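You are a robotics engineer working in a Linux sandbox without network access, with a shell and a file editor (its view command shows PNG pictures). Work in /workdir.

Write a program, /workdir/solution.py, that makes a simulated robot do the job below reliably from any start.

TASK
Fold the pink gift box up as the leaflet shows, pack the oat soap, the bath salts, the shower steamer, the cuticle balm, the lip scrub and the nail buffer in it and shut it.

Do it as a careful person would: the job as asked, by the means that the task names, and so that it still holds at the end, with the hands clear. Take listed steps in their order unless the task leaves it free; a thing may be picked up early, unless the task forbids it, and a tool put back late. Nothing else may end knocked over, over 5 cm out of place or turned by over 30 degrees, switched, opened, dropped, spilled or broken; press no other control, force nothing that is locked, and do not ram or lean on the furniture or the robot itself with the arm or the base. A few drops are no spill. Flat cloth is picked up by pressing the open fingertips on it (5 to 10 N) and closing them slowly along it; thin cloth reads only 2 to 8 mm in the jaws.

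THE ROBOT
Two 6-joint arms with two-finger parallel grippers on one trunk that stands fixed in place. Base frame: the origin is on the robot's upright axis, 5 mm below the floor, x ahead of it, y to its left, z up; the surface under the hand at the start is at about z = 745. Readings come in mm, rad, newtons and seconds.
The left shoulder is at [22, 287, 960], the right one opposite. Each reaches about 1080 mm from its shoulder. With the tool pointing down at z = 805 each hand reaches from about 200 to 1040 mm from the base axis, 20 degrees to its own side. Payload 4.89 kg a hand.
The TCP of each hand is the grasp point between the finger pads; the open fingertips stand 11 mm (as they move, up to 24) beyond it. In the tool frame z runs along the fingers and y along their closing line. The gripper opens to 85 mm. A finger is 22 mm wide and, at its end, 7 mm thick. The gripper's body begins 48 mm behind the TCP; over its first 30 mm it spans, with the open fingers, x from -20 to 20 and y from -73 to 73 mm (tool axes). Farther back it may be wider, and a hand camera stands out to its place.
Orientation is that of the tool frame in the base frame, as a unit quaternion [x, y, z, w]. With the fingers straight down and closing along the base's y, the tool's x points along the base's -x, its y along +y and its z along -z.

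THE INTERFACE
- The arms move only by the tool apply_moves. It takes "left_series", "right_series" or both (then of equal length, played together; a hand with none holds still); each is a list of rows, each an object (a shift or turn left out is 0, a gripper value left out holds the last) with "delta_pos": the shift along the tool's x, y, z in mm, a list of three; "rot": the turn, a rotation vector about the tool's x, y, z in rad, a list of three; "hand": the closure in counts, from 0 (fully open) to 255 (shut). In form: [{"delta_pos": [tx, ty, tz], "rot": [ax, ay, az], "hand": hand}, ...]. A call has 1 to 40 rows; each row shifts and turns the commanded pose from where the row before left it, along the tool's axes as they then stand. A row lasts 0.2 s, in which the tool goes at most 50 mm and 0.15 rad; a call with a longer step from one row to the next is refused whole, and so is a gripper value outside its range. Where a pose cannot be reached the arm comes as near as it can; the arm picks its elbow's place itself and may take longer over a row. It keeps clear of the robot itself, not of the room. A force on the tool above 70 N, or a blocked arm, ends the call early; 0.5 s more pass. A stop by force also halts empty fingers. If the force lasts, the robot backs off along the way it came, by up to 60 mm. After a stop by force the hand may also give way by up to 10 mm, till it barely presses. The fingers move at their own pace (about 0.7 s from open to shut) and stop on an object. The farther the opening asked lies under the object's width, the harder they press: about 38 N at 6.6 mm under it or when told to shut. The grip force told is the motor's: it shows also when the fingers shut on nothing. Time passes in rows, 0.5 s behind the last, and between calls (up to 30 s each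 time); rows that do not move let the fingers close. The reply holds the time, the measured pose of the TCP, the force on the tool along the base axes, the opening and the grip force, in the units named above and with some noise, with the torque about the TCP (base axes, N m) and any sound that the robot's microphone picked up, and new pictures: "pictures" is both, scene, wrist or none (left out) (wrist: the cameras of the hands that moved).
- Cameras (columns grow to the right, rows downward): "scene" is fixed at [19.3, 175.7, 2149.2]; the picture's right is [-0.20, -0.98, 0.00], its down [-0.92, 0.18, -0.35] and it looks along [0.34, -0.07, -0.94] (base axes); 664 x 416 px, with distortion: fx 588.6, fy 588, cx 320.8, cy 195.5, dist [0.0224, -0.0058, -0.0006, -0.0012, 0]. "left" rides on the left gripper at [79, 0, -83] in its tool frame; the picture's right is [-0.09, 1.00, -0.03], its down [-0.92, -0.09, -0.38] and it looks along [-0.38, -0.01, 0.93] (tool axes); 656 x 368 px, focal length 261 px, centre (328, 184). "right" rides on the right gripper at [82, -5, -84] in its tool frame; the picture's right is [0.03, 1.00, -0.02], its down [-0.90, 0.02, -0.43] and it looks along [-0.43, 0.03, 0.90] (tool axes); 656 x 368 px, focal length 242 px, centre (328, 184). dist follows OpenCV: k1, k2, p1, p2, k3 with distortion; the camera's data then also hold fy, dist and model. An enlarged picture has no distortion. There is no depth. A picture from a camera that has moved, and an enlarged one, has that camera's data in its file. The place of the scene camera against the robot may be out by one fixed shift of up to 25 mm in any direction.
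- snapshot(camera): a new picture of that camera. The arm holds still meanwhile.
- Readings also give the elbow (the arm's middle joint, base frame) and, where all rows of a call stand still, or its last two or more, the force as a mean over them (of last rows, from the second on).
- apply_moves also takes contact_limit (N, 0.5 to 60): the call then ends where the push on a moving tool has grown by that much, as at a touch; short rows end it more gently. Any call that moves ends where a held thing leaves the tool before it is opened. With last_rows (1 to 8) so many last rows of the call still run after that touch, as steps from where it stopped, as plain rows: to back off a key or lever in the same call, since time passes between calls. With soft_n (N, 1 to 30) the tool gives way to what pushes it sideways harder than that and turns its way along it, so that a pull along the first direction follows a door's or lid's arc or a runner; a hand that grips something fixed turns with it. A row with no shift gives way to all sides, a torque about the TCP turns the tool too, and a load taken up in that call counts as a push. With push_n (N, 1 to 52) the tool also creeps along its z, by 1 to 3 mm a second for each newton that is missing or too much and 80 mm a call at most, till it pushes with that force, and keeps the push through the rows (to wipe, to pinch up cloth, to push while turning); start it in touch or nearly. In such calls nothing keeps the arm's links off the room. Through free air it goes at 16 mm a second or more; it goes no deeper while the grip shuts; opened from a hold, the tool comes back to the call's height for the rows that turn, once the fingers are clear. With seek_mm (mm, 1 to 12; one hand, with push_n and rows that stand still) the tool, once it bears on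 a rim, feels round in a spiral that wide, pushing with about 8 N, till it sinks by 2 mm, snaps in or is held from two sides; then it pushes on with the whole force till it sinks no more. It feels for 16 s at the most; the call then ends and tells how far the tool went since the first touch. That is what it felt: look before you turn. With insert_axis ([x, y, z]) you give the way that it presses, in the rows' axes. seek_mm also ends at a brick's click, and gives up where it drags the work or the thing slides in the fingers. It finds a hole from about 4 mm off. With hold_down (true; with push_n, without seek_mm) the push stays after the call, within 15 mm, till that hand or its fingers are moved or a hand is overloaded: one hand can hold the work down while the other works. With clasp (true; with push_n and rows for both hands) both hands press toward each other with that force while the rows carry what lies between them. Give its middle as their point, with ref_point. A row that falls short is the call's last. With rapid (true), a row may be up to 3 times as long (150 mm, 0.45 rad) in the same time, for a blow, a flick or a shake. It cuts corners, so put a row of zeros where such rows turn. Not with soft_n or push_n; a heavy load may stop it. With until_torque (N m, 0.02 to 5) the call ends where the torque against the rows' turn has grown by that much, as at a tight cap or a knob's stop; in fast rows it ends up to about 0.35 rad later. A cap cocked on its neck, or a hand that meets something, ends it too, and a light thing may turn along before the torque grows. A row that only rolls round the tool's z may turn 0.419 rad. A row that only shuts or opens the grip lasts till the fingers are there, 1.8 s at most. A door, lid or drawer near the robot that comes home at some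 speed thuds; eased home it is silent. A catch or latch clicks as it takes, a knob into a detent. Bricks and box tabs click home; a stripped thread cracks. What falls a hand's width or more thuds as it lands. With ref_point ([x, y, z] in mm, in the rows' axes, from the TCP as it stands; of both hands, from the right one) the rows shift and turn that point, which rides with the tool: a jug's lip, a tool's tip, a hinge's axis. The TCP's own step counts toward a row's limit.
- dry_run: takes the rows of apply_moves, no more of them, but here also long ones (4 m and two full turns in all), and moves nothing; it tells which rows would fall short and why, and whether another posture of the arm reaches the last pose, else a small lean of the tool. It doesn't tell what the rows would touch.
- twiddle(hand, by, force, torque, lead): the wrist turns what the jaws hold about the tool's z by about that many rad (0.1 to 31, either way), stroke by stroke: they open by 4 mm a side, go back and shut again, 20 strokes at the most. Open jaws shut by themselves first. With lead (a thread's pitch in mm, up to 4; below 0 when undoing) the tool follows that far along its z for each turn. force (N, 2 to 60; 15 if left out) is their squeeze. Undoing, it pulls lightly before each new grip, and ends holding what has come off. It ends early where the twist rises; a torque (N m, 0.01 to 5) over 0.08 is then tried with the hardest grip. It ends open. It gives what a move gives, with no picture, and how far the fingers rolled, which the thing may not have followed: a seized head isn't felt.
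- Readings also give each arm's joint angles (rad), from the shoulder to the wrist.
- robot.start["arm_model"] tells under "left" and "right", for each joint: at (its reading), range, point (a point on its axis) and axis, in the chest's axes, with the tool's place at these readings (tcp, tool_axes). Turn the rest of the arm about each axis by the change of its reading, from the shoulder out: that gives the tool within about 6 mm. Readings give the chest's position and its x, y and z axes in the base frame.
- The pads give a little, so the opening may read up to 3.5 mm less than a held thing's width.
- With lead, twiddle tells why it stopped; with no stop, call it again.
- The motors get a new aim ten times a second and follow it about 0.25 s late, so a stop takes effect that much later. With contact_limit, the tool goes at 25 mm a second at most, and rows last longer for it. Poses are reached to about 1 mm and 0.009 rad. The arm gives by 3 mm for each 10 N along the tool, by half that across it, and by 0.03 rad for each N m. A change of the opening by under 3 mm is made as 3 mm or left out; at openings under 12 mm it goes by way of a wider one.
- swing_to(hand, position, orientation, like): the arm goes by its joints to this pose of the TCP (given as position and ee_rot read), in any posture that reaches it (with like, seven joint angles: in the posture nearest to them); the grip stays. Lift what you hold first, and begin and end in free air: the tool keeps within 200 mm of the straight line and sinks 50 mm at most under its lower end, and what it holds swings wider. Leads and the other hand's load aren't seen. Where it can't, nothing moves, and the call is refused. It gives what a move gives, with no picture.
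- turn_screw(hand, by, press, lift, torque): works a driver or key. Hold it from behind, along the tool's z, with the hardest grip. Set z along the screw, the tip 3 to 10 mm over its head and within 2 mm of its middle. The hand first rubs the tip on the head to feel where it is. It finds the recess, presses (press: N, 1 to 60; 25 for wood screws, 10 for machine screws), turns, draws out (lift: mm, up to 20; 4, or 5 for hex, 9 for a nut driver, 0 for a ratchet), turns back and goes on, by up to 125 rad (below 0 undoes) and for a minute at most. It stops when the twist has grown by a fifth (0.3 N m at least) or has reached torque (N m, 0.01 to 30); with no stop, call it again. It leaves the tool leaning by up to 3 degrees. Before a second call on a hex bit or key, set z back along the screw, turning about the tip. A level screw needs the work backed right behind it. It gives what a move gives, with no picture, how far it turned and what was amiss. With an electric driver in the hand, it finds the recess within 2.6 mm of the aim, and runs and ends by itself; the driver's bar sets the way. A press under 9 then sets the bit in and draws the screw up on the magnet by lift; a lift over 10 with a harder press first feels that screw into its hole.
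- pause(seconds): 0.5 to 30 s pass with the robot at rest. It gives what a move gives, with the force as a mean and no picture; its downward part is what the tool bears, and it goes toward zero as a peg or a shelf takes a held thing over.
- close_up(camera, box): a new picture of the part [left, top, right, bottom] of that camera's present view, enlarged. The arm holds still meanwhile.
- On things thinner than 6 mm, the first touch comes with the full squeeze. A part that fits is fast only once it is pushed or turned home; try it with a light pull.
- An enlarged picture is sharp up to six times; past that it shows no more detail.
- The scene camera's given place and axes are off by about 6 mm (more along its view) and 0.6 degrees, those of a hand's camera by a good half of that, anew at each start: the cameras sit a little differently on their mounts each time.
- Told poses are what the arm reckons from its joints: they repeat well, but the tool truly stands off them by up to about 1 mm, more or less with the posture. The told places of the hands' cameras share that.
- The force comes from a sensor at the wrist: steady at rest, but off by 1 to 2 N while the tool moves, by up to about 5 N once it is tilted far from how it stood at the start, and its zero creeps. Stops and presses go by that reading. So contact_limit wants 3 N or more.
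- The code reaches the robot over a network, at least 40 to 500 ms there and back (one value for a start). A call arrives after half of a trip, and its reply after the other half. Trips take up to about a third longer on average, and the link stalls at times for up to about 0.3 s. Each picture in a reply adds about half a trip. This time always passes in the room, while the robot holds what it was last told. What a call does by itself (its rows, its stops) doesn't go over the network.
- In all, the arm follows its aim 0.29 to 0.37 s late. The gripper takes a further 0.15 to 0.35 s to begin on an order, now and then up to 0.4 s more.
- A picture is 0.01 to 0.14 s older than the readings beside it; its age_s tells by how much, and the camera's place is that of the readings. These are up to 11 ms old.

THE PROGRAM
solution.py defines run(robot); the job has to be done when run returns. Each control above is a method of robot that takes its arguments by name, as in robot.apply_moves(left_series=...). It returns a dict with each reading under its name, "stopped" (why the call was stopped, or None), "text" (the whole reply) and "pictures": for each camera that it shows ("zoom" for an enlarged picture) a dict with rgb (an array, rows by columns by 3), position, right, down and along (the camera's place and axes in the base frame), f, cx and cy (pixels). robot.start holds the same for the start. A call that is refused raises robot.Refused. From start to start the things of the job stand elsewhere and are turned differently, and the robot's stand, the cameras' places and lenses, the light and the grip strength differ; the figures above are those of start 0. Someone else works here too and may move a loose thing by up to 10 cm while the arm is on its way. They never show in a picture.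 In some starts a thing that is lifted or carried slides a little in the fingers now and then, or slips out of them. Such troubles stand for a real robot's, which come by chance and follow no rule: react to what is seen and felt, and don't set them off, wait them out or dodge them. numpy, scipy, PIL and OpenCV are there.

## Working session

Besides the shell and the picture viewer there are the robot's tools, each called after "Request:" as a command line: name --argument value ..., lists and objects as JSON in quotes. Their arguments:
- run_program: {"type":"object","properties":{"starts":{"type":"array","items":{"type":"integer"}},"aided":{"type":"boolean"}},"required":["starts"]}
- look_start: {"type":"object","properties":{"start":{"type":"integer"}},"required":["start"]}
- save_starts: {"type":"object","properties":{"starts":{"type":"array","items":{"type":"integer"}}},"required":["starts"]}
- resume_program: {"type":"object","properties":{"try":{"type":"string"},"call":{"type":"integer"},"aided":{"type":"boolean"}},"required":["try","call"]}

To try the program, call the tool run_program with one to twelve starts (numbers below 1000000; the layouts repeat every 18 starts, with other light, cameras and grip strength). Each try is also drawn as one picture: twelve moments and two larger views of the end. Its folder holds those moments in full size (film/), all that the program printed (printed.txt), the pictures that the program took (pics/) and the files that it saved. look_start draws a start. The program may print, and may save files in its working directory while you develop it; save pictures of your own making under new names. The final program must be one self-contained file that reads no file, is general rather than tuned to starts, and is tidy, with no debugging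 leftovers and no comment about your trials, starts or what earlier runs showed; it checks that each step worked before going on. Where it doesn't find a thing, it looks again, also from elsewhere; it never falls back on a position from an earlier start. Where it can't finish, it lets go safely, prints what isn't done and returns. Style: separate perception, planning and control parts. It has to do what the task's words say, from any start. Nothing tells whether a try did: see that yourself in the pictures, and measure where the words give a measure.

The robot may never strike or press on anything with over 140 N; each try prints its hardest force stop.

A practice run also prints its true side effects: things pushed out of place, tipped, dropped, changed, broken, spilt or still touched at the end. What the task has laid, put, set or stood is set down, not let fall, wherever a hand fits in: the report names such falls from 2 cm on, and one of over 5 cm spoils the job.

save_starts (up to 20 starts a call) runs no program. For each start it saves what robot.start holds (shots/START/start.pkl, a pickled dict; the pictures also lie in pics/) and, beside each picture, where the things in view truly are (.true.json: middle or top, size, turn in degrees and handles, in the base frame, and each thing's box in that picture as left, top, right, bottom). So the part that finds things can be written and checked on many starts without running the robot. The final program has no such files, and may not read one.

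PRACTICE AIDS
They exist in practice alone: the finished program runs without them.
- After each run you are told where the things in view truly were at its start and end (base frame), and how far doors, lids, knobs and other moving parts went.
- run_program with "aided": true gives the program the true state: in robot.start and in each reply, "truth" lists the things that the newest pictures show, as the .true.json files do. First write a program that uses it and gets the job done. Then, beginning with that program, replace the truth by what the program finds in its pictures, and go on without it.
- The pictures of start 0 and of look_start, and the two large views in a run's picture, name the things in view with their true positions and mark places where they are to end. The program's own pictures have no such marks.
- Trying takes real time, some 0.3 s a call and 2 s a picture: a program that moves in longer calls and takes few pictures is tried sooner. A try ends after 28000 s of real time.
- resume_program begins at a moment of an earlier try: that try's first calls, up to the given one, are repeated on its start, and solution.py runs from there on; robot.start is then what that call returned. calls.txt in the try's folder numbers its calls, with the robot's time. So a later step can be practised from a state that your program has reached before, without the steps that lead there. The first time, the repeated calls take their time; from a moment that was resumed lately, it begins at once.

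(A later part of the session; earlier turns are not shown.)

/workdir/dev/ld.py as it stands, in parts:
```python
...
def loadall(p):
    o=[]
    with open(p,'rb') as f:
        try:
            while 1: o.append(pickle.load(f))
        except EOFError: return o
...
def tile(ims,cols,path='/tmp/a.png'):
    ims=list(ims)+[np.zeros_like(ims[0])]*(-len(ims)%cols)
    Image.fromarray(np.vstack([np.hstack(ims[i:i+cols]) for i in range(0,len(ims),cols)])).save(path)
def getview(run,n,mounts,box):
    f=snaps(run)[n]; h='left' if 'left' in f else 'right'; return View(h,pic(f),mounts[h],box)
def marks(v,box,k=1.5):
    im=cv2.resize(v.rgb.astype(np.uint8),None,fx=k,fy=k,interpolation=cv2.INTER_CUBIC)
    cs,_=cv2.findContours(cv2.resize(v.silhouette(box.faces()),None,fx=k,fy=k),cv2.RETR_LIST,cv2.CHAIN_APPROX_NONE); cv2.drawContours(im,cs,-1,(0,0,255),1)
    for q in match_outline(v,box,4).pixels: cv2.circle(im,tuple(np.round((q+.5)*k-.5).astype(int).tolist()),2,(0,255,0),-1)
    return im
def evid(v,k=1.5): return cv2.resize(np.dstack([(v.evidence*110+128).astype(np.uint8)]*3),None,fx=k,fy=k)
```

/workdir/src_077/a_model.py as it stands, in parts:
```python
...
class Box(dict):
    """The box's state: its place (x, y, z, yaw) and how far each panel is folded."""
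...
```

```bash
cd /workdir && cat dev/mk.py; cat dev/sub.py; cat src/d_planning.py
```

```text
"""mk.py [final] | [until=N] [from=RUN:STEP[:CALL]]"""
import sys,glob,pickle,base64
A=dict((a.split('=')+[1])[:2] for a in sys.argv[1:])
s='\n'.join(open(f).read().rstrip('\n')+'\n\n' for f in sorted(glob.glob('/workdir/src/[a-y]_*.py'))).rstrip('\n')+'\n'
def loadall(p):
    o=[]
    with open(p,'rb') as f:
        try:
            while 1: o.append(pickle.load(f))
        except EOFError: return o
if 'final' not in A:
    z=open('/workdir/src/z_dev.py').read(); st=None
    if 'from' in A:
        r,k,*c=A['from'].split(':'); S=loadall(f'/workdir/runs/{r}/states.pkl')
        S=[x for x in S if (x['n']==int(c[0]) if c else x['step']==int(k))][0]; S['step']=int(k); print('call',S['n'])
        st=base64.b64encode(pickle.dumps(S)).decode()
    s+=z.replace('STATE = None; UNTIL = 99',f"STATE = {st!r}; UNTIL = {A.get('until',99)}")
    if 'only' in A: s=s.replace('ONLY = None',f"ONLY = [{A['only']}]")
    if 'extra' in A: s+=open(A['extra']).read()
open('/workdir/solution.py','w').write(s); compile(s,'s','exec')
def sub(f,*pairs):
    import glob
    p=glob.glob(f'/workdir/src/{f}_*.py')[0]; s=open(p).read()
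    for a,b in zip(pairs[::2],pairs[1::2]):
        if isinstance(a,tuple):
            i=s.index(a[0]); j=s.index(a[1],i+1) if a[1] else len(s); s=s[:i]+b+s[j:]
        else:
            assert a in s,a; s=s.replace(a,b)
    open(p,'w').write(s)
# ======================================================== planning: reach and room

SHOULDERS = {"left": vec(60, 420, 960), "right": vec(60, -420, 960)}
RESTS = {"left": vec(500, 480, 430), "right": vec(430, -300, 360)}
UPPER_ARM, FOREARM, WRIST_ASIDE, WRIST_AHEAD, HAND_LENGTH = 425.0, 392.0, 134.0, 100.0, 242.0
LIMB, UPPER_LIMB = 50.0, 72.0       # an arm's radius below and above the elbow
CAMERA = (80, 0, -83)
BOARD_RIM = 45.0        # the board stands out about so far round the things' middles
AMPLE = 20.0            # more room than this is no better

# A hand in its own frame: fingers, knuckles, links, body, camera, bracket, plug and wrist.
BLOCKS = np.array([[(-11, -16, -21), (11, 16, 24)], [(-20, -40, -45), (20, 40, -21)],
                   [(-20, -66, -78), (20, 66, -45)], [(-40, -40, -170), (40, 40, -70)],
                   [(70, -18, -117), (105, 18, -83)], [(30, -8, -135), (80, 8, -105)],
                   [(-56, -25, -120), (-30, 25, -80)], [(-50, -50, -310), (50, 50, -170)]], float)


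def _block_points(step):
    points = []
    for low, high in BLOCKS:
        grid = np.array(list(itertools.product(*[np.linspace(a, b, 2 + int((b - a) / step))
                                                 for a, b in zip(low, high)])))
        points.append(grid[((grid == low) | (grid == high)).sum(axis=1) >= 2])
    return np.vstack(points)


HAND_EDGES, HAND_CORNERS = _block_points(18), _block_points(np.inf)


def stack(poses):
    return np.array([pose.p for pose in poses]), np.array([pose.R for pose in poses])


class Arm:
    """An arm's shape, and its slack to the limits of its joints, at many poses at once."""

    def __init__(self, hand, p, R):
        self.p, self.R = p, R
        side, up = np.sign(SHOULDERS[hand][1]), vec(0, 0, 1)
        wrist = p - HAND_LENGTH * R[..., 2] - SHOULDERS[hand]
        radius = np.maximum(np.linalg.norm(wrist[..., :2], axis=-1), WRIST_ASIDE)
        heading = bearing(wrist) + side * np.degrees(np.arcsin(WRIST_ASIDE / radius))
        ahead = np.stack([cos(heading), sin(heading), 0 * heading], axis=-1)
        outboard = side * np.cross(up, ahead)
        link = side * np.cross(R[..., 2], outboard)
        link /= np.linalg.norm(link, axis=-1, keepdims=True)
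        bend = wrist - WRIST_AHEAD * link
        end = bend + WRIST_ASIDE * outboard
        span = np.linalg.norm(end, axis=-1, keepdims=True)
        rise = np.arcsin(end[..., 2:] / span) + np.arccos(
            np.clip((UPPER_ARM ** 2 + span ** 2 - FOREARM ** 2) / (2 * UPPER_ARM * span), -1, 1))
        elbow = UPPER_ARM * (ahead * np.cos(rise) + up * np.sin(rise))
        roll = np.degrees(np.arccos(np.clip(-np.sum(link * R[..., 0], axis=-1), -1, 1)))
        self.radius, self.yaw = radius, heading + wrap(bearing(-R[..., 0]) - heading)
        self.slack = np.minimum(np.minimum(span[..., 0] - 150, 812 - span[..., 0]), 5 * (171 - roll))
        self.balls = SHOULDERS[hand] + np.stack(
            [wrist, bend, (bend + end) / 2, end + 30 * outboard]
            + [end + (elbow - end) * share for share in np.linspace(0, 1, 6)]
            + [elbow * share - WRIST_ASIDE * outboard for share in (0, 0.3, 0.6, 1)], axis=-2)

    def points(self, local):
        return self.p[..., None, :] + local @ np.swapaxes(self.R, -1, -2)

    def distance(self, points, gap=0):
        """From the hand, opened so far, to the nearest of the points."""
        q = (points - self.p[..., None, :]) @ self.R
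        half = np.diff(BLOCKS, axis=1)[:, 0] / 2
        half[:3, 1] += gap * vec(0.5, 0.3, 0.08)
        outside = np.maximum(abs(q[..., None, :] - BLOCKS.mean(axis=1)) - half, 0)
        return np.sqrt(np.einsum("...i,...i", outside, outside).min(axis=(-1, -2)))

    def clearance(self, other):
        """The least distance between this arm, at any of its poses, and the other at its one."""
        limbs = np.linalg.norm(self.balls[..., None, :] - other.balls, axis=-1).min() - 2 * LIMB
        return min(limbs, *(a.distance(points).min() - radius for a, b in ((self, other), (other, self))
                            for points, radius in ((b.points(HAND_EDGES), 0), (b.balls[..., 1:-4, :], LIMB),
                                                   (b.balls[..., -4:, :], UPPER_LIMB))))


class Room(NamedTuple):
    """The bounds of the work: the table's level, near edge and left end, the leaflet and the things."""
    level: float
    near: tuple
    far: float
    left: float
    things: np.ndarray = np.empty((0, 3))

    @classmethod
    def around(cls, box):
        _, (far, left, _) = box.bounds()
        return cls(box["z"], (box["x"] - 120, 0), far, left)

    def inside(self, points):
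        """How far the points lie from the table's near edge."""
        return points[:, 0] - self.near[0] - self.near[1] * points[:, 1]

    def margin(self, arm):
        """How far the arm keeps from its own limits, the wall, the leaflet, its stand and the table."""
        def free(points, radius):
            x, y, height = points[..., 0], points[..., 1], points[..., 2] - self.level
            wall = self.left + 230 - y
            leaflet = np.maximum(self.far + 25 + 0.45 * height - x, height - 300)
            stand = np.maximum(x - 160, height - 70)
            return np.minimum(wall, np.minimum(leaflet, stand)).min(axis=-1) - radius

        table = arm.balls[..., 2].min(axis=-1) - self.level - LIMB - 20
        reach = np.minimum(arm.slack, 10 * arm.slack)       # unlike the other bounds, it has nothing to spare
        return np.min([reach, table, free(arm.balls, LIMB), free(arm.points(HAND_CORNERS), 0)], axis=0)

    def apart(self, box):
        """How far the box keeps from the things' middles and the ground between them."""
        board = [a + (b - a) * share for a, b in itertools.combinations_with_replacement(self.things, 2)
                 for share in (0, 0.33, 0.67)]
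        low, high = box.but({"x": 0, "y": 0, "yaw": 0}).bounds()
        local = box.local(np.reshape(board, (-1, 3)))
        return np.linalg.norm((local - np.clip(local, low, high))[:, :2], axis=1).min(initial=np.inf)

    def spacing(self, box):
        """How far the box keeps from the leaflet, the table's edges and the things' board."""
        _, (far, left, _) = box.bounds()
        support = self.inside(box.point([(-102, -HALF_Y, 0), (-102, HALF_Y, 0), (-30, LID_END, 0)])).min()
        return vec(self.far - far, self.left - left, support, self.apart(box) - BOARD_RIM)

    def rest(self, hand):
        return Pose(RESTS[hand] + (0, 0, self.level), DOWN)


def viewpoint(room, hand, target, height, yaw, pitch):
    """A pose in which the hand's camera looks at the target, from as nearly above as the arm can."""
    slants = [(0, 0), *itertools.product(range(0, 360, 45), (8, 16, 24, 32))]
    poses = [tool(target + lean(*slant)[:, 2] * height, lean(*slant) @ rz(yaw) @ ry(pitch), CAMERA)
             for slant in slants]
    margins = np.minimum(room.margin(Arm(hand, *stack(poses))), AMPLE)
    return poses[np.argmax(margins - [0.5 * angle for _, angle in slants])]


def waypoints(starts, paths, step, swing):
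    """The paths of one or both hands, cut into common rows of at most that step and swing."""
    tracks = {hand: [starts[hand]] for hand in paths}
    for goals in zip(*paths.values()):
        legs = [(track, track[-1], goal, Rotation.from_matrix(track[-1].R.T @ goal.R).as_rotvec(degrees=True))
                for track, goal in zip(tracks.values(), goals)]
        count = 1 + int(max(max(np.linalg.norm(goal.p - start.p) / step, np.linalg.norm(by) / swing)
                            for _, start, goal, by in legs))
        for track, start, goal, by in legs:
            track += [Pose(start.p + (goal.p - start.p) * share, start.R @ turn(by, share), goal.gap)
                      for share in np.arange(1, count + 1) / count]
    return {hand: track[1:] for hand, track in tracks.items()}


def route(room, hand, start, goal, level, other):
    """A way up, across over that level and down, and how far it keeps from the other arm's pose."""
    def lifted(pose, z):
        return pose.raised(max(0, z - Arm(hand, pose.p, pose.R).points(HAND_CORNERS)[:, 2].min())).opened(None)

    def along(poses):
        return Arm(hand, *stack(waypoints({hand: poses[0]}, {hand: poses[1:]}, 30, 6)[hand]))

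    upright = rz(Arm(hand, *stack([start, goal])).yaw.mean()) @ DOWN
    obstacle, options = Arm(OTHER[hand], other.p, other.R), []
    for aside, extra in itertools.product((0, 120), (0, 80, 200)):
        first, last = lifted(start, level + extra), lifted(goal, level + extra)
        middle = (first.p + last.p) / 2 + (0, aside * np.sign(SHOULDERS[hand][1]), 0)
        for between in [[]] + [[Pose(middle, R)] for R in (upright, first.R, last.R)]:
            path = [first, *between, last.opened(goal.gap), goal]
            clearance = along([start] + path).clearance(obstacle)
            lack = min(clearance - AMPLE, 0) + min(room.margin(along(path[:-1])).min(), 0)
            if lack == 0:
                return path, clearance
            options.append((lack - 0.1 * len(options), path, clearance))
    return max(options, key=lambda option: option[0])[1:]


# ====================================================== planning: hands and places

class Way(NamedTuple):
    """A motion by one hand, which may be rolled half a turn, and what speaks against it."""
    hand: str
    motion: object
    flipped: bool = False
    cost: float = 0.0

    def pose(self, local):
        return local._replace(R=local.R @ rz(180)) if self.flipped else local

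    def poses(self):
        return [self.pose(pose) for pose in self.motion.poses()]


class Hold(NamedTuple):
    """A pose in which the other hand presses on the box meanwhile."""
    pose: Pose
    force: float
    cost: float = 0.0


class Task(NamedTuple):
    """The ways to do a step, the holds for it, and the folds that the box passes through."""
    ways: list
    holds: list = []
    passes: list = []


def either_roll(hand, motion, cost=0):
    ways = [Way(hand, motion, flipped) for flipped in (False, True)]
    return [way._replace(cost=cost + np.mean([abs(bearing(-pose.R[:, 0])) for pose in way.poses()]) / 45)
            for way in ways]


def presses(ys, xs=(0, -35, 35)):
    """Holds with the shut fingertips on the card, leaning any way with the camera aside or above."""
    holds = []
    for x, y, toward, tilt, camera in itertools.product(xs, ys, range(0, 360, 45), (20, 35), (0, 90, -90)):
        rotation = lean(toward, tilt) @ rz(toward + camera)
        corner = -np.sign(np.round((rotation @ DOWN)[2, :2], 2)) * (FINGER, 7)
        holds.append(Hold(tool((x, y, CARD), rotation, (*corner, TIP), 0), 32,
                          abs(x - xs[0]) / 20 + abs(y - ys[0]) / 60 + abs(wrap(toward + camera)) / 60))
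    return holds


FLOOR_HOLDS, LID_HOLDS = presses((0, -35, 35, -65, 65)), presses((172, 215, 255, 290), (0, -35, 35, -65, 65))
FRONT_HOLDS = [hold._replace(cost=hold.cost + 3.5) for x in (-70, 70) for hold in presses([-165], [x])]
RIM_HOLDS = [hold._replace(pose=hold.pose.shifted((x, 0, 0)), cost=hold.cost + abs(x) / 30) for x in (0, -55, 55)
             for hold in [Hold(tool((0, 2.5 - HALF_Y, RIM), rz(yaw), gap=0), 12, abs(yaw - 90) / 45)
                          for yaw in (90, 0, -90)] + [Hold(Shut.guide(20), 12, 5)]]


def board_holds(box, things):
    """Holds that keep the board in place through one of the things on it, best through the farthest."""
    holds = []
    for thing in things:
        x, y, _ = box.local(thing.top)
        holds += [Hold(hold.pose.raised(BOARD + thing.kind.height), 5, hold.cost + y / 5) for hold in presses([y], [x])]
    return holds


def folding(name, end, **others):
    return [{name: angle, **others} for angle in np.linspace(60, end, 5)]


def wall_task(side):
    outward = vec(SIDES[side], 0, 0)
    ways = [way for hand, y, cost in (("left", 45, 0), ("right", -45, 3))
            for way in either_roll(hand, Flap(outward * HALF_X + (0, y, 0), outward, HEIGHT, OVERFOLD), cost)]
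    return Task(ways, FLOOR_HOLDS, folding(f"{side} wall", OVERFOLD))


def ear_task(side, end, start=SPLAY):
    nearer, holds = ("right", FLOOR_HOLDS + FRONT_HOLDS) if end == "front" else ("left", RIM_HOLDS)
    fork = Fork(SIDES[side], ENDS[end], start)
    return Task(either_roll(nearer, fork) + either_roll(OTHER[nearer], fork, 8), holds,
                folding(f"{side} {end} ear", OVERFOLD))


def front_task(start=0):
    return Task([way for sx in (-1, 1) for way in either_roll("right", FrontLift(vec(sx, 0, 0), 96 - start), 3 + 3 * sx)],
                FLOOR_HOLDS, [{}])


def pinch_task(sides, ys):
    return Task([way for hand in HANDS for side in sides for y in ys for way in either_roll(hand, Pinch(SIDES[side], y))])


def roll_task():
    return Task(either_roll("right", Roll()), FLOOR_HOLDS, [{"front wall": 90, "wall top": 90}])


def tip_task():
    return Task([Way(hand, Pinch(sx, -20, 50, 88), cost=2 + 2 * sx + 4 * (hand == "left"))
                 for hand in HANDS for sx in (-1, 1)])


LID_FLAT = {"back wall": 0, "floor": 18}        # pressing the lid down rocks the tray up


def wing_task(side):
    outward = vec(SIDES[side], 0, 0)
    ways = [way for hand, y, cost in (("left", 270, 0), ("left", 222, 3), ("right", 222, 8))
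            for way in either_roll(hand, Flap(outward * LID_X + (0, y, 0), outward, FLAP, OVERFOLD), cost)]
    return Task(ways, LID_HOLDS, folding(f"{side} wing", OVERFOLD, **LID_FLAT))


def tuck_task(end=136):
    return Task(either_roll("left", Flap(vec(0, LID_END, 0), vec(0, 1, 0), FLAP, end)), LID_HOLDS,
                folding("tuck flap", end, **LID_FLAT))


def pack_task():
    return Task([way for tilt in (0, 12, 24) for way in either_roll("right", Carry(tilt), tilt / 4)])


def shut_task(start=0):
    return Task([Way("left", Shut(start))], [Hold(Shut.guide(20), 0)])


def push_task(distance):
    return Task([way for hand in HANDS for way in either_roll(hand, Push(distance))])


def comfort(room, hand, poses, boxes):
    """The arm's margin in each of these poses (columns) for each place of the box (rows)."""
    p, R = stack(poses)
    arm = Arm(hand, np.array([box.point(p) for box in boxes]), np.array([box.axes @ R for box in boxes]))
    return np.minimum(room.margin(arm), AMPLE)


def access(room, hand, poses):
    """The arm's margin in each of these poses of the base frame, and on the way down to it."""
    p, R = stack(poses)
    return np.min([np.minimum(room.margin(Arm(hand, p + (0, 0, z), R)), AMPLE) for z in (0, 2 * RIM)], axis=0)


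def steadiness(room, hand, poses):
    """The margin for pressing in each pose: over the table, and away from the shoulder, where the arm judders."""
    support = 4 * (room.inside(np.array([pose.point() for pose in poses])) - 12)
    return np.min([access(room, hand, poses), support, (Arm(hand, *stack(poses)).radius - 325) / 2], axis=0)


class Plan(NamedTuple):
    way: Way
    hold: Optional[Hold]
    margin: float


def shunning(task, failed):
    """The task, with those ways and leans of the holding hand made dearer that were part of failed plans."""
    def same_way(a, b):
        return a.hand == b.hand and all(map(np.allclose, a.poses()[0][:2], b.poses()[0][:2]))

    def same_lean(a, b):
        return b is not None and a.pose.R[:, 2] @ b.pose.R[:, 2] > 0.99

    def dearer(options, same, others):
        return [option._replace(cost=option.cost + 10 * sum(same(option, other) for other in others))
                for option in options]

    return task._replace(ways=dearer(task.ways, same_way, [plan.way for plan in failed]),
                         holds=dearer(task.holds, same_lean, [plan.hold for plan in failed]))


def plan_task(room, box, task):
    """The way, and the hold for it, that leave the most room at the least cost."""
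    margins = [comfort(room, way.hand, way.poses(), [box]).min() for way in task.ways]
    if not task.holds:
        return max((Plan(way, None, margin) for way, margin in zip(task.ways, margins)),
                   key=lambda plan: plan.margin - plan.way.cost)
    holding = {hand: steadiness(room, OTHER[hand], [box.pose(hold.pose) for hold in task.holds]) for hand in HANDS}
    options = [(min(margin, holding[way.hand][i]), way, hold)
               for way, margin in zip(task.ways, margins) for i, hold in enumerate(task.holds)]
    card = np.vstack([box.but(change).edges()[0] for change in task.passes] + [box.origin + 1e4])
    best, best_score = None, -np.inf
    for margin, way, hold in sorted(options, key=lambda option: option[1].cost + option[2].cost - option[0]):
        cost = way.cost + hold.cost
        if margin - cost <= best_score:
            break
        holder = Arm(OTHER[way.hand], *box.pose(hold.pose)[:2])
        margin = min(margin, 4 * (holder.distance(card[card[:, 2] > box["z"] + hold.pose.point()[2] + 3]) - 6))
        if margin - cost > best_score:
            worker = Arm(way.hand, *stack([box.pose(pose) for pose in way.poses()]))
            margin = min(margin, 2 * (worker.clearance(holder) - 11))
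        if margin - cost > best_score:
            best, best_score = Plan(way, hold, margin), margin - cost
    return best


def plan_place(room, box, tasks):
    """Where to slide the box so that the arms reach best, above all for the first of the tasks."""
    allowed = np.minimum(room.spacing(box), (0, -100, -32, 35)) - 1
    shifts = itertools.product(range(-140, 201, 20), range(-160, 121, 40), range(-24, 25, 8))
    places = [box.but({"x": box["x"] + x, "y": box["y"] + y, "yaw": box["yaw"] + by}) for x, y, by in shifts]
    places = [place for place in places if (room.spacing(place) >= allowed).all()]
    scores = -vec(*[np.linalg.norm(place.origin - box.origin) / 60 + abs(place["yaw"] - box["yaw"]) / 18
                    + 2 * (place != box) for place in places])
    scores += np.minimum([room.spacing(place) for place in places], (0, 0, 0, 10)) @ (0, 0.05, 0.1, 3)

    def reach(task):
        """How well each way of the task (rows) suits each place (columns), as if the arms could not meet."""
        holds = [hold.pose for hold in task.holds[::1 + len(task.holds) // 32]]
        holding = {hand: comfort(room, OTHER[hand], holds, places).max(axis=1) if holds else AMPLE for hand in HANDS}
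        return np.array([np.minimum(comfort(room, way.hand, way.poses(), places).min(axis=1), holding[way.hand])
                         - way.cost for way in task.ways])

    first, *later = tasks
    scores += sum(reach(task).max(axis=0) for task in later) / 3
    hopes, yaws = scores + reach(first), vec(*[place["yaw"] for place in places])
    options = [(row[i], way, i) for way, row in zip(first.ways, hopes)
               for i in {places.index(box), *(np.argmax(row - 1e4 * (yaws != yaw)) for yaw in set(yaws))}]
    best, best_score = box, -np.inf
    for hope, way, i in sorted(options, key=lambda option: -option[0]):
        if hope <= best_score:
            break
        score = scores[i] + plan_task(room, places[i], first._replace(ways=[way])).margin - way.cost
        if score > best_score:
            best, best_score = places[i], score
    return best


class Transfer(NamedTuple):
    """The poses in which a thing is picked up and set down, and the room for the fingers round it."""
    pick: Pose
    put: Pose
    free: float
    score: float


def next_slot(packed, thing):
    """The place for a thing in its row of the tray, next to the packed ones, given by their rims."""
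    y = next(y for y, names in ROWS.items() if thing.name in names)
    end = min([ROW_END] + [rim[:, 0].min() - 4 for rim in packed if abs(rim[:, 1] - y).min() < 28])
    return vec(end - thing.kind.length * (1 + thing.scale) / 4, y, CARD)


def in_tray(box, thing):
    return bool((abs(box.local(thing.top)[:2]) < (HALF_X, HALF_Y)).all())


def clear_of_flaps(rim):
    """Whether a thing in the tray leaves room for the lid's wings and tuck flap."""
    return abs(rim[:, 0]).max() < ROW_END + 7 and rim[:, 1].min() > 18 - HALF_Y


def plan_transfer(room, box, thing, others, packed):
    """The grip across a thing that clears its neighbours and reaches its slot in the tray."""
    kind, gap, slot = thing.kind, thing.kind.width * thing.scale + 16, next_slot(packed, thing)
    period = 15 if kind.round else 90 if kind.width == kind.length else 180
    foot = vec(*thing.top[:2], room.level + (CARD if in_tray(box, thing) else BOARD))
    card = box.edges()[0]
    walls = np.vstack([card[card[:, 2] > box["z"] + 20], foot + 1e4])
    neighbours = np.vstack([other.rim()[0] for other in others] + [box.point(rim) for rim in packed] + [walls[::2]])
    options = []
    for way in pack_task().ways:
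        put = box.pose(way.pose(way.motion.at(slot, 0, gap - 8)))
        putting = Arm("right", put.p, put.R)
        margin = access(room, "right", [put])[0] + min(putting.distance(walls), 5) - way.cost
        picks = [way.pose(way.motion.at(foot, thing.yaw + by, gap)) for by in range(0, 360, period)]
        picking = Arm("right", *stack(picks))
        free = np.minimum(picking.distance(neighbours, gap - 20), 14)
        scores = access(room, "right", picks) + 2 * free - abs(picking.yaw - putting.yaw) / 45
        best = np.argmax(scores)
        options.append(Transfer(picks[best], put, free[best], scores[best] + margin))
    return max(options, key=lambda transfer: transfer.score)
```

```bash
cd /workdir && grep -v "touch\|press\|confirm" runs/078_start2010/log.txt | cut -c1-170 | awk '!(/lift False/ && c++>3)' | head -70
```

```text
0@0 STEP 0
4@7 Probe left m20
25@57   things soap:0.75[0,0] salts:0.67[0,1] buffer:0.61[0,1] balm:0.61[-1,0] scrub:0.55[0,1] steamer:0.36[-1,1]
25@57 survey at[803,130,25] err[1.1,0.0,-0.2] z742.3 [802.0, 130.0, 744.0] {'left': array([-0.1, -0.4, -0.2,  4.5, -1.8, -8.6]), 'right': array([ 0.1, -0.3, -0.5,  2.6,  
25@57 done: find the blank and the things
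25@57 STEP 1
25@57 Flap left flip m19 hold[  4. -31.] to-135/35 cam135
52@110   lift True push2.6 z0.7
60@146 look 256 0.87 at[803,130,26] err[0.7,-0.8,0.6] fw=93/92 ffe=-25/-24 fbe=-23/-24
60@146 Pinch left m20 hold[  -0. -304.] to135/20 cam-135
78@189 look 254 0.96 at[747,194,19] err[0.7,-0.1,0.3] ffe=21/-24 fbe=-24/-24
83@202   things soap:0.78[0,0] salts:0.67[1,1] balm:0.66[-1,1] buffer:0.64[0,1] steamer:0.60[0,1] scrub:0.52[0,1]
83@202 Flap left m20 hold[  0. -29.] to-90/35 cam180
110@254   lift True push1.7 z0.5
118@290 look 284 0.97 at[748,194,19] err[0.2,-0.6,0.3] nw=93/93 nfe=-28 nbe=-26/-28 ffe=23/-24 fbe=-24/-24
118@290 done: fold the side walls up
118@290 STEP 2
118@290 Fork left m19 hold[ -66. -161.] to-135/35 cam135
136@350 look 213 0.95 at[747,194,19] err[-0.1,-0.7,0.3] nw=93/93 nfe=-28/-28 nbe=-26 ffe=90/-24 fbe=-24/-24
136@350 Fork right m20 hold[ 0. 29.] to90/35 cam180
155@412 look 229 0.96 at[748,194,19] err[-0.2,-1.0,0.3] nw=87/87 nfe=102/91 nbe=-26 ffe=90/-24 fbe=-24/-24
155@412 done: turn the front ears in
155@412 STEP 3
155@412 FrontLift right m20 hold[-10.   0.] to-0/20 cam180
177@452   lift False push2.5 z-0.5
184@462   lift False push1.8 z-0.4
192@473   lift False push2.5 z-0.2
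199@483   lift False push1.8 z-0.0
235@535 setback: the card's edge kept slipping off the finger
238@542 look 281 0.97 at[749,194,19] err[0.3,-0.8,0.4] nw=87/87 nfe=106/91 nbe=-26 ffe=94/-24 fbe=-23/-24
238@542 FrontLift right m20 hold[ 0. -7.] to90/20 cam180
326@675 setback: the card's edge kept slipping off the finger
329@681 look 284 0.97 at[750,194,19] err[0.3,-1.1,0.2] nw=87/86 nfe=102/91 nbe=-27 ffe=95/-24 fbe=-23/-24
329@681 FrontLift right m20 hold[ 0. -6.] to90/35 cam180
407@802 setback: the card's edge kept slipping off the finger
410@808 look 286 0.98 at[750,194,20] err[0.3,-0.5,0.4] nw=87/86 nfe=102/91 nbe=-26 ffe=98/-24 fbe=-23/-24
410@808 FrontLift right m20 hold[-7. -7.] to45/20 cam-135
486@927 setback: the card's edge kept slipping off the finger
489@933 look 278 0.98 at[751,194,20] err[0.3,-0.7,0.4] nw=87/86 nfe=103/91 nbe=-26 ffe=102/-24 fbe=-23/-24
489@933 not done, because the front wall rests at -1 degrees: fold the front wall over the ears; turn the back ears in; fold the back wall; fold the lid's wings and tuck 
```

```bash
cd /workdir && sed -n 1,215p src/b_perception.py
```

```text
# ====================================================================== perception

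class View:
    """A picture from a hand's camera, with that camera's place."""

    def __init__(self, hand, picture, mount, box):
        self.hand = hand
        self.f, self.middle = picture["f"], vec(picture["cx"] - 0.5, picture["cy"] - 0.5)
        self.told = vec(*picture["position"]), np.column_stack([picture[k] for k in ("right", "down", "along")])
        self.correct(mount)
        self.rgb = cv2.GaussianBlur(np.asarray(picture["rgb"], np.float32), (0, 0), 0.8)
        red, green, blue = np.moveaxis(np.log(self.rgb + 6), -1, 0)
        pinkness = red + 0.5 * blue - 1.5 * green
        beside = self.silhouette(box.faces()) == 0
        beside |= beside.mean() < 0.02
        white = np.percentile(self.rgb[beside, 1], 90)
        lit = beside & (self.rgb[..., 1] > 0.6 * white)
        table = np.percentile(pinkness[lit], 30, method="nearest")
        self.table = np.median(self.rgb[lit & (abs(pinkness - table) < 0.05)], axis=0)
        self.dark = self.rgb.max(axis=-1) < 0.33 * np.percentile(self.rgb[..., 1], 90)
        card = np.percentile(pinkness[~self.dark], 95)
        self.pink = (pinkness > table + np.clip((card - table) / 2, 0.07, 0.16)) & ~self.dark
        self.excess = self.rgb @ (vec(1, -1.5, 0.5) / self.table).astype(np.float32)
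        self.evidence = np.where(self.dark, 0, np.where(self.pink, 1, -1)).astype(np.float32)

    def correct(self, mount):
        """Allow for the camera's turn and shift on its mount."""
        position, axes = self.told
        self.position, self.axes = position + axes @ mount[3:], axes @ turn(mount[:3])

    def project(self, points):
        q = (points - self.position) @ self.axes
        return self.middle + self.f * q[..., :2] / np.maximum(q[..., 2:], 10)

    def shadow(self, points, z):
        """Where the lines of sight through the points meet the level z."""
        rays = points - self.position
        return self.position + rays * (z - self.position[2]) / np.minimum(rays[..., 2:], -1e-3)

    def on_level(self, pixels, z):
        rays = np.column_stack([(pixels - self.middle) / self.f, np.ones(len(pixels))])
        return self.shadow(self.position + rays @ self.axes.T, z)

    def silhouette(self, faces):
        return fill(self.rgb.shape[:2], [self.project(face) for face in faces])


def fill(shape, polygons):
    mask = np.zeros(shape, np.uint8)
    for polygon in polygons:
        cv2.fillPoly(mask, [np.round(polygon * 16).astype(np.int32)], 1, shift=4)
    return mask


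def sample(image, pixels, outside=0.0):
    """The image's values at these (column, row) places."""
    at = np.asarray(pixels, np.float32)
    grid = at if at.ndim == 3 else at[:, None]
    values = cv2.remap(np.asarray(image, np.float32), grid, None, cv2.INTER_LINEAR, borderValue=(outside,) * 3)
    return values if at.ndim == 3 else values[:, 0]


def level_grid(middle, z, radius, step):
    """Points on a level, with x along the columns and y along the rows."""
    x, y = np.meshgrid(*[np.arange(-radius, radius + step / 2, step)] * 2)
    return np.stack([x + middle[0], y + middle[1], np.full_like(x, z)], axis=-1)


def search_box(view, box, radius, turns):
    """The place within that radius and those turns where the box covers the pink best."""
    step, size = 5.0, 460
    evidence = sample(view.evidence, view.project(level_grid(box.origin, box["z"], radius + size, step)))
    best, found = -np.inf, box
    for by in turns:
        turned = box.but({"yaw": box["yaw"] + by})
        shadows = [(view.shadow(face, box["z"]) - box.origin + size)[:, :2] / step for face in turned.faces()]
        inside = fill((int(2 * size / step) + 1,) * 2, shadows).astype(np.float32)
        template = 2 * inside - cv2.dilate(inside, np.ones((11, 11)))
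        _, score, _, at = cv2.minMaxLoc(cv2.matchTemplate(evidence, template, cv2.TM_CCORR))
        if score > best:
            best, found = score, turned.but(zip("xy", box.origin[:2] + vec(*at) * step - radius))
    return found


def search_fold(view, box, name, low, high):
    """The fold of one panel, as it is or between those angles, with which the box covers the pink best."""
    def score(angle):
        mask = view.silhouette(box.but({name: angle}).faces())
        return view.evidence[mask > 0].sum() - 0.3 * abs(angle - box[name])

    return box.but({name: max(box[name], *np.arange(low, high + 1, 2.0), key=score)})


class Match(NamedTuple):
    """Points of the box's outline and the pink edge that a view shows at each."""
    view: View
    index: np.ndarray
    pixels: np.ndarray
    normals: np.ndarray
    expected: int

    def errors(self, points):
        return np.sum((self.view.project(points[self.index]) - self.pixels) * self.normals, axis=1)


def match_outline(view, box, reach):
    """Look for the pink's edge within `reach` pixels of each point on the box's silhouette."""
    points, directions = box.edges()
    pixels = view.project(points)
    normals = (view.project(points + directions) - pixels) @ [[0, 1], [-1, 0]]
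    normals /= np.maximum(np.linalg.norm(normals, axis=1, keepdims=True), 1e-6)
    mask = view.silhouette(box.faces())
    normals[sample(mask, pixels + 3 * normals) > 0.5] *= -1
    outer = pixels[:, None] + normals[:, None] * vec(2, 4, 6)[:, None]
    index = np.flatnonzero((sample(mask | view.dark, outer, 1).max(axis=1) < 0.3)
                           & (sample(mask & ~view.dark, pixels - 3 * normals) > 0.7))
    if len(index) == 0:
        return Match(view, index, pixels[index], normals[index], 0)
    pixels, normals = pixels[index], normals[index]
    offsets = np.arange(-reach, reach + 0.1, 0.5)

    def across(image, shift):
        return sample(image, pixels[:, None] + normals[:, None] * (offsets + shift)[:, None])

    drop = across(view.excess, -1) - across(view.excess, 1)
    edge = (across(view.evidence, -2.5) > 0.5) & (across(view.evidence, 3) < -0.5) & (drop > 0.015)
    peak = np.argmax(np.where(edge, drop * (1 - 0.5 * abs(offsets) / reach), 0), axis=1)
    weights = np.maximum(drop, 1e-6) ** 2 * (abs(offsets - offsets[peak, None]) <= 1.5)
    found = pixels + normals * (weights @ offsets / weights.sum(axis=1))[:, None]
    good = edge.any(axis=1)
    return Match(view, index[good], found[good], normals[good], len(index))


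class Fit(NamedTuple):
    box: Box
    mounts: dict
    points: int
    share: float

    @property
    def good(self):
        return self.points >= 40 and self.share >= 0.6


MOUNT_SPREAD = vec(0.4, 0.4, 0.4, 4, 4, 4)


def fit_outline(views, box, spreads, mounts=None):
    """Fit the figures named in `spreads` to the views, and the cameras' mounts if given."""
    names, hands = list(spreads), list(mounts or ())
    prior = np.concatenate([[box[name] for name in names], np.zeros(6 * len(hands))])
    spread = np.concatenate([list(spreads.values())] + [MOUNT_SPREAD] * len(hands))
    values = np.concatenate([prior[:len(names)]] + [mounts[hand] for hand in hands])

    def unpack(v):
        fitted = dict(zip(hands, v[len(names):].reshape(-1, 6)))
        for view in views:
            if view.hand in fitted:
                view.correct(fitted[view.hand])
        return box.but(zip(names, v)), fitted

    def errors(v, matches):
        points = unpack(v)[0].edges()[0]
        return np.concatenate([match.errors(points) for match in matches])

    def residuals(v, matches):
        e = errors(v, matches)
        return np.concatenate([np.sign(e) * np.sqrt(np.log1p(e ** 2)), (v - prior) / spread])

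    for reach in (14, 8, 4):
        matches = [match_outline(view, unpack(values)[0], reach) for view in views]
        values = least_squares(residuals, values, args=(matches,), x_scale=spread, max_nfev=15).x
    near = int(np.sum(abs(errors(values, matches)) < 2))
    return Fit(*unpack(values), near, near / max(1, sum(match.expected for match in matches)))


def locate(view, box, sought):
    """Fit the box's place and folds to a view from above; `sought` gives ranges for uncertain folds."""
    def fit_from(guess):
        spreads = {name: 6 if "ear" in name else 1.5 for name in guess.loose()}
        spreads.update(dict.fromkeys(sought, 12), x=10, y=10, yaw=3)
        guess = fit_outline([view], guess, spreads).box
        for name, (low, high) in sought.items():
            guess = search_fold(view, guess.but({name: box[name]}), name, low, high)
        return fit_outline([view], guess, spreads)

    fit = fit_from(box)
    if fit.share < 0.85:
        fit = max(fit, fit_from(search_box(view, box, 130, range(-40, 41, 2))), key=lambda f: f.share)
    return fit


def free_depth(views, box):
    """The x up to which the table is free behind the blank: the leaflet's pink drawings stand there."""
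    own = max(face[:, 0].max() for face in box.faces())
    nearest = own + 170
    for view in views:
        rows, columns = np.nonzero(cv2.erode(view.pink.astype(np.uint8), np.ones((3, 3))))
        x, y, _ = view.on_level(np.column_stack([columns, rows]), box["z"] + 15).T
        x = np.sort(x[(x > own + 10) & (abs(y - box["y"]) < 300)])
        if len(x) > 20:
            nearest = min(nearest, x[20])
    return max(own, nearest - 45)


def near_edge(views, box):
    """The table's edge toward the robot: the line x = x0 + slope * y across which the views change most."""
    xs, ys = np.meshgrid(np.arange(-400.0, -60), np.arange(-300.0, 450, 8))
    slopes, scores = np.arange(-0.35, 0.351, 0.01), []
    for slope in slopes:
        grid, total, count = box.origin + np.dstack([xs + slope * ys, ys, 0 * xs]), 0, 20
        for view in views:
            pixels = view.project(grid)
            shade = np.log(sample(view.rgb, pixels) / view.table + 0.04)
            usable = sample(~view.pink, pixels) > 0.99
```

```bash
cd /workdir && cat > /tmp/v.py <<'E'
exec(open('/workdir/dev/ld.py').read())
run='078_start2010'; L={l['n']:l for l in loadall(f'/workdir/runs/{run}/looks.pkl')}
ims=[]
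for n in (78,136):
    l=L[n]; v=getview(run,n,l['mounts'],Box(l['box'])); ims+= [marks(v,Box(l['fit']),1.4),evid(v,1.4)]
tile(ims,2)
E
python3 /tmp/v.py
```

```text
(no output)
```

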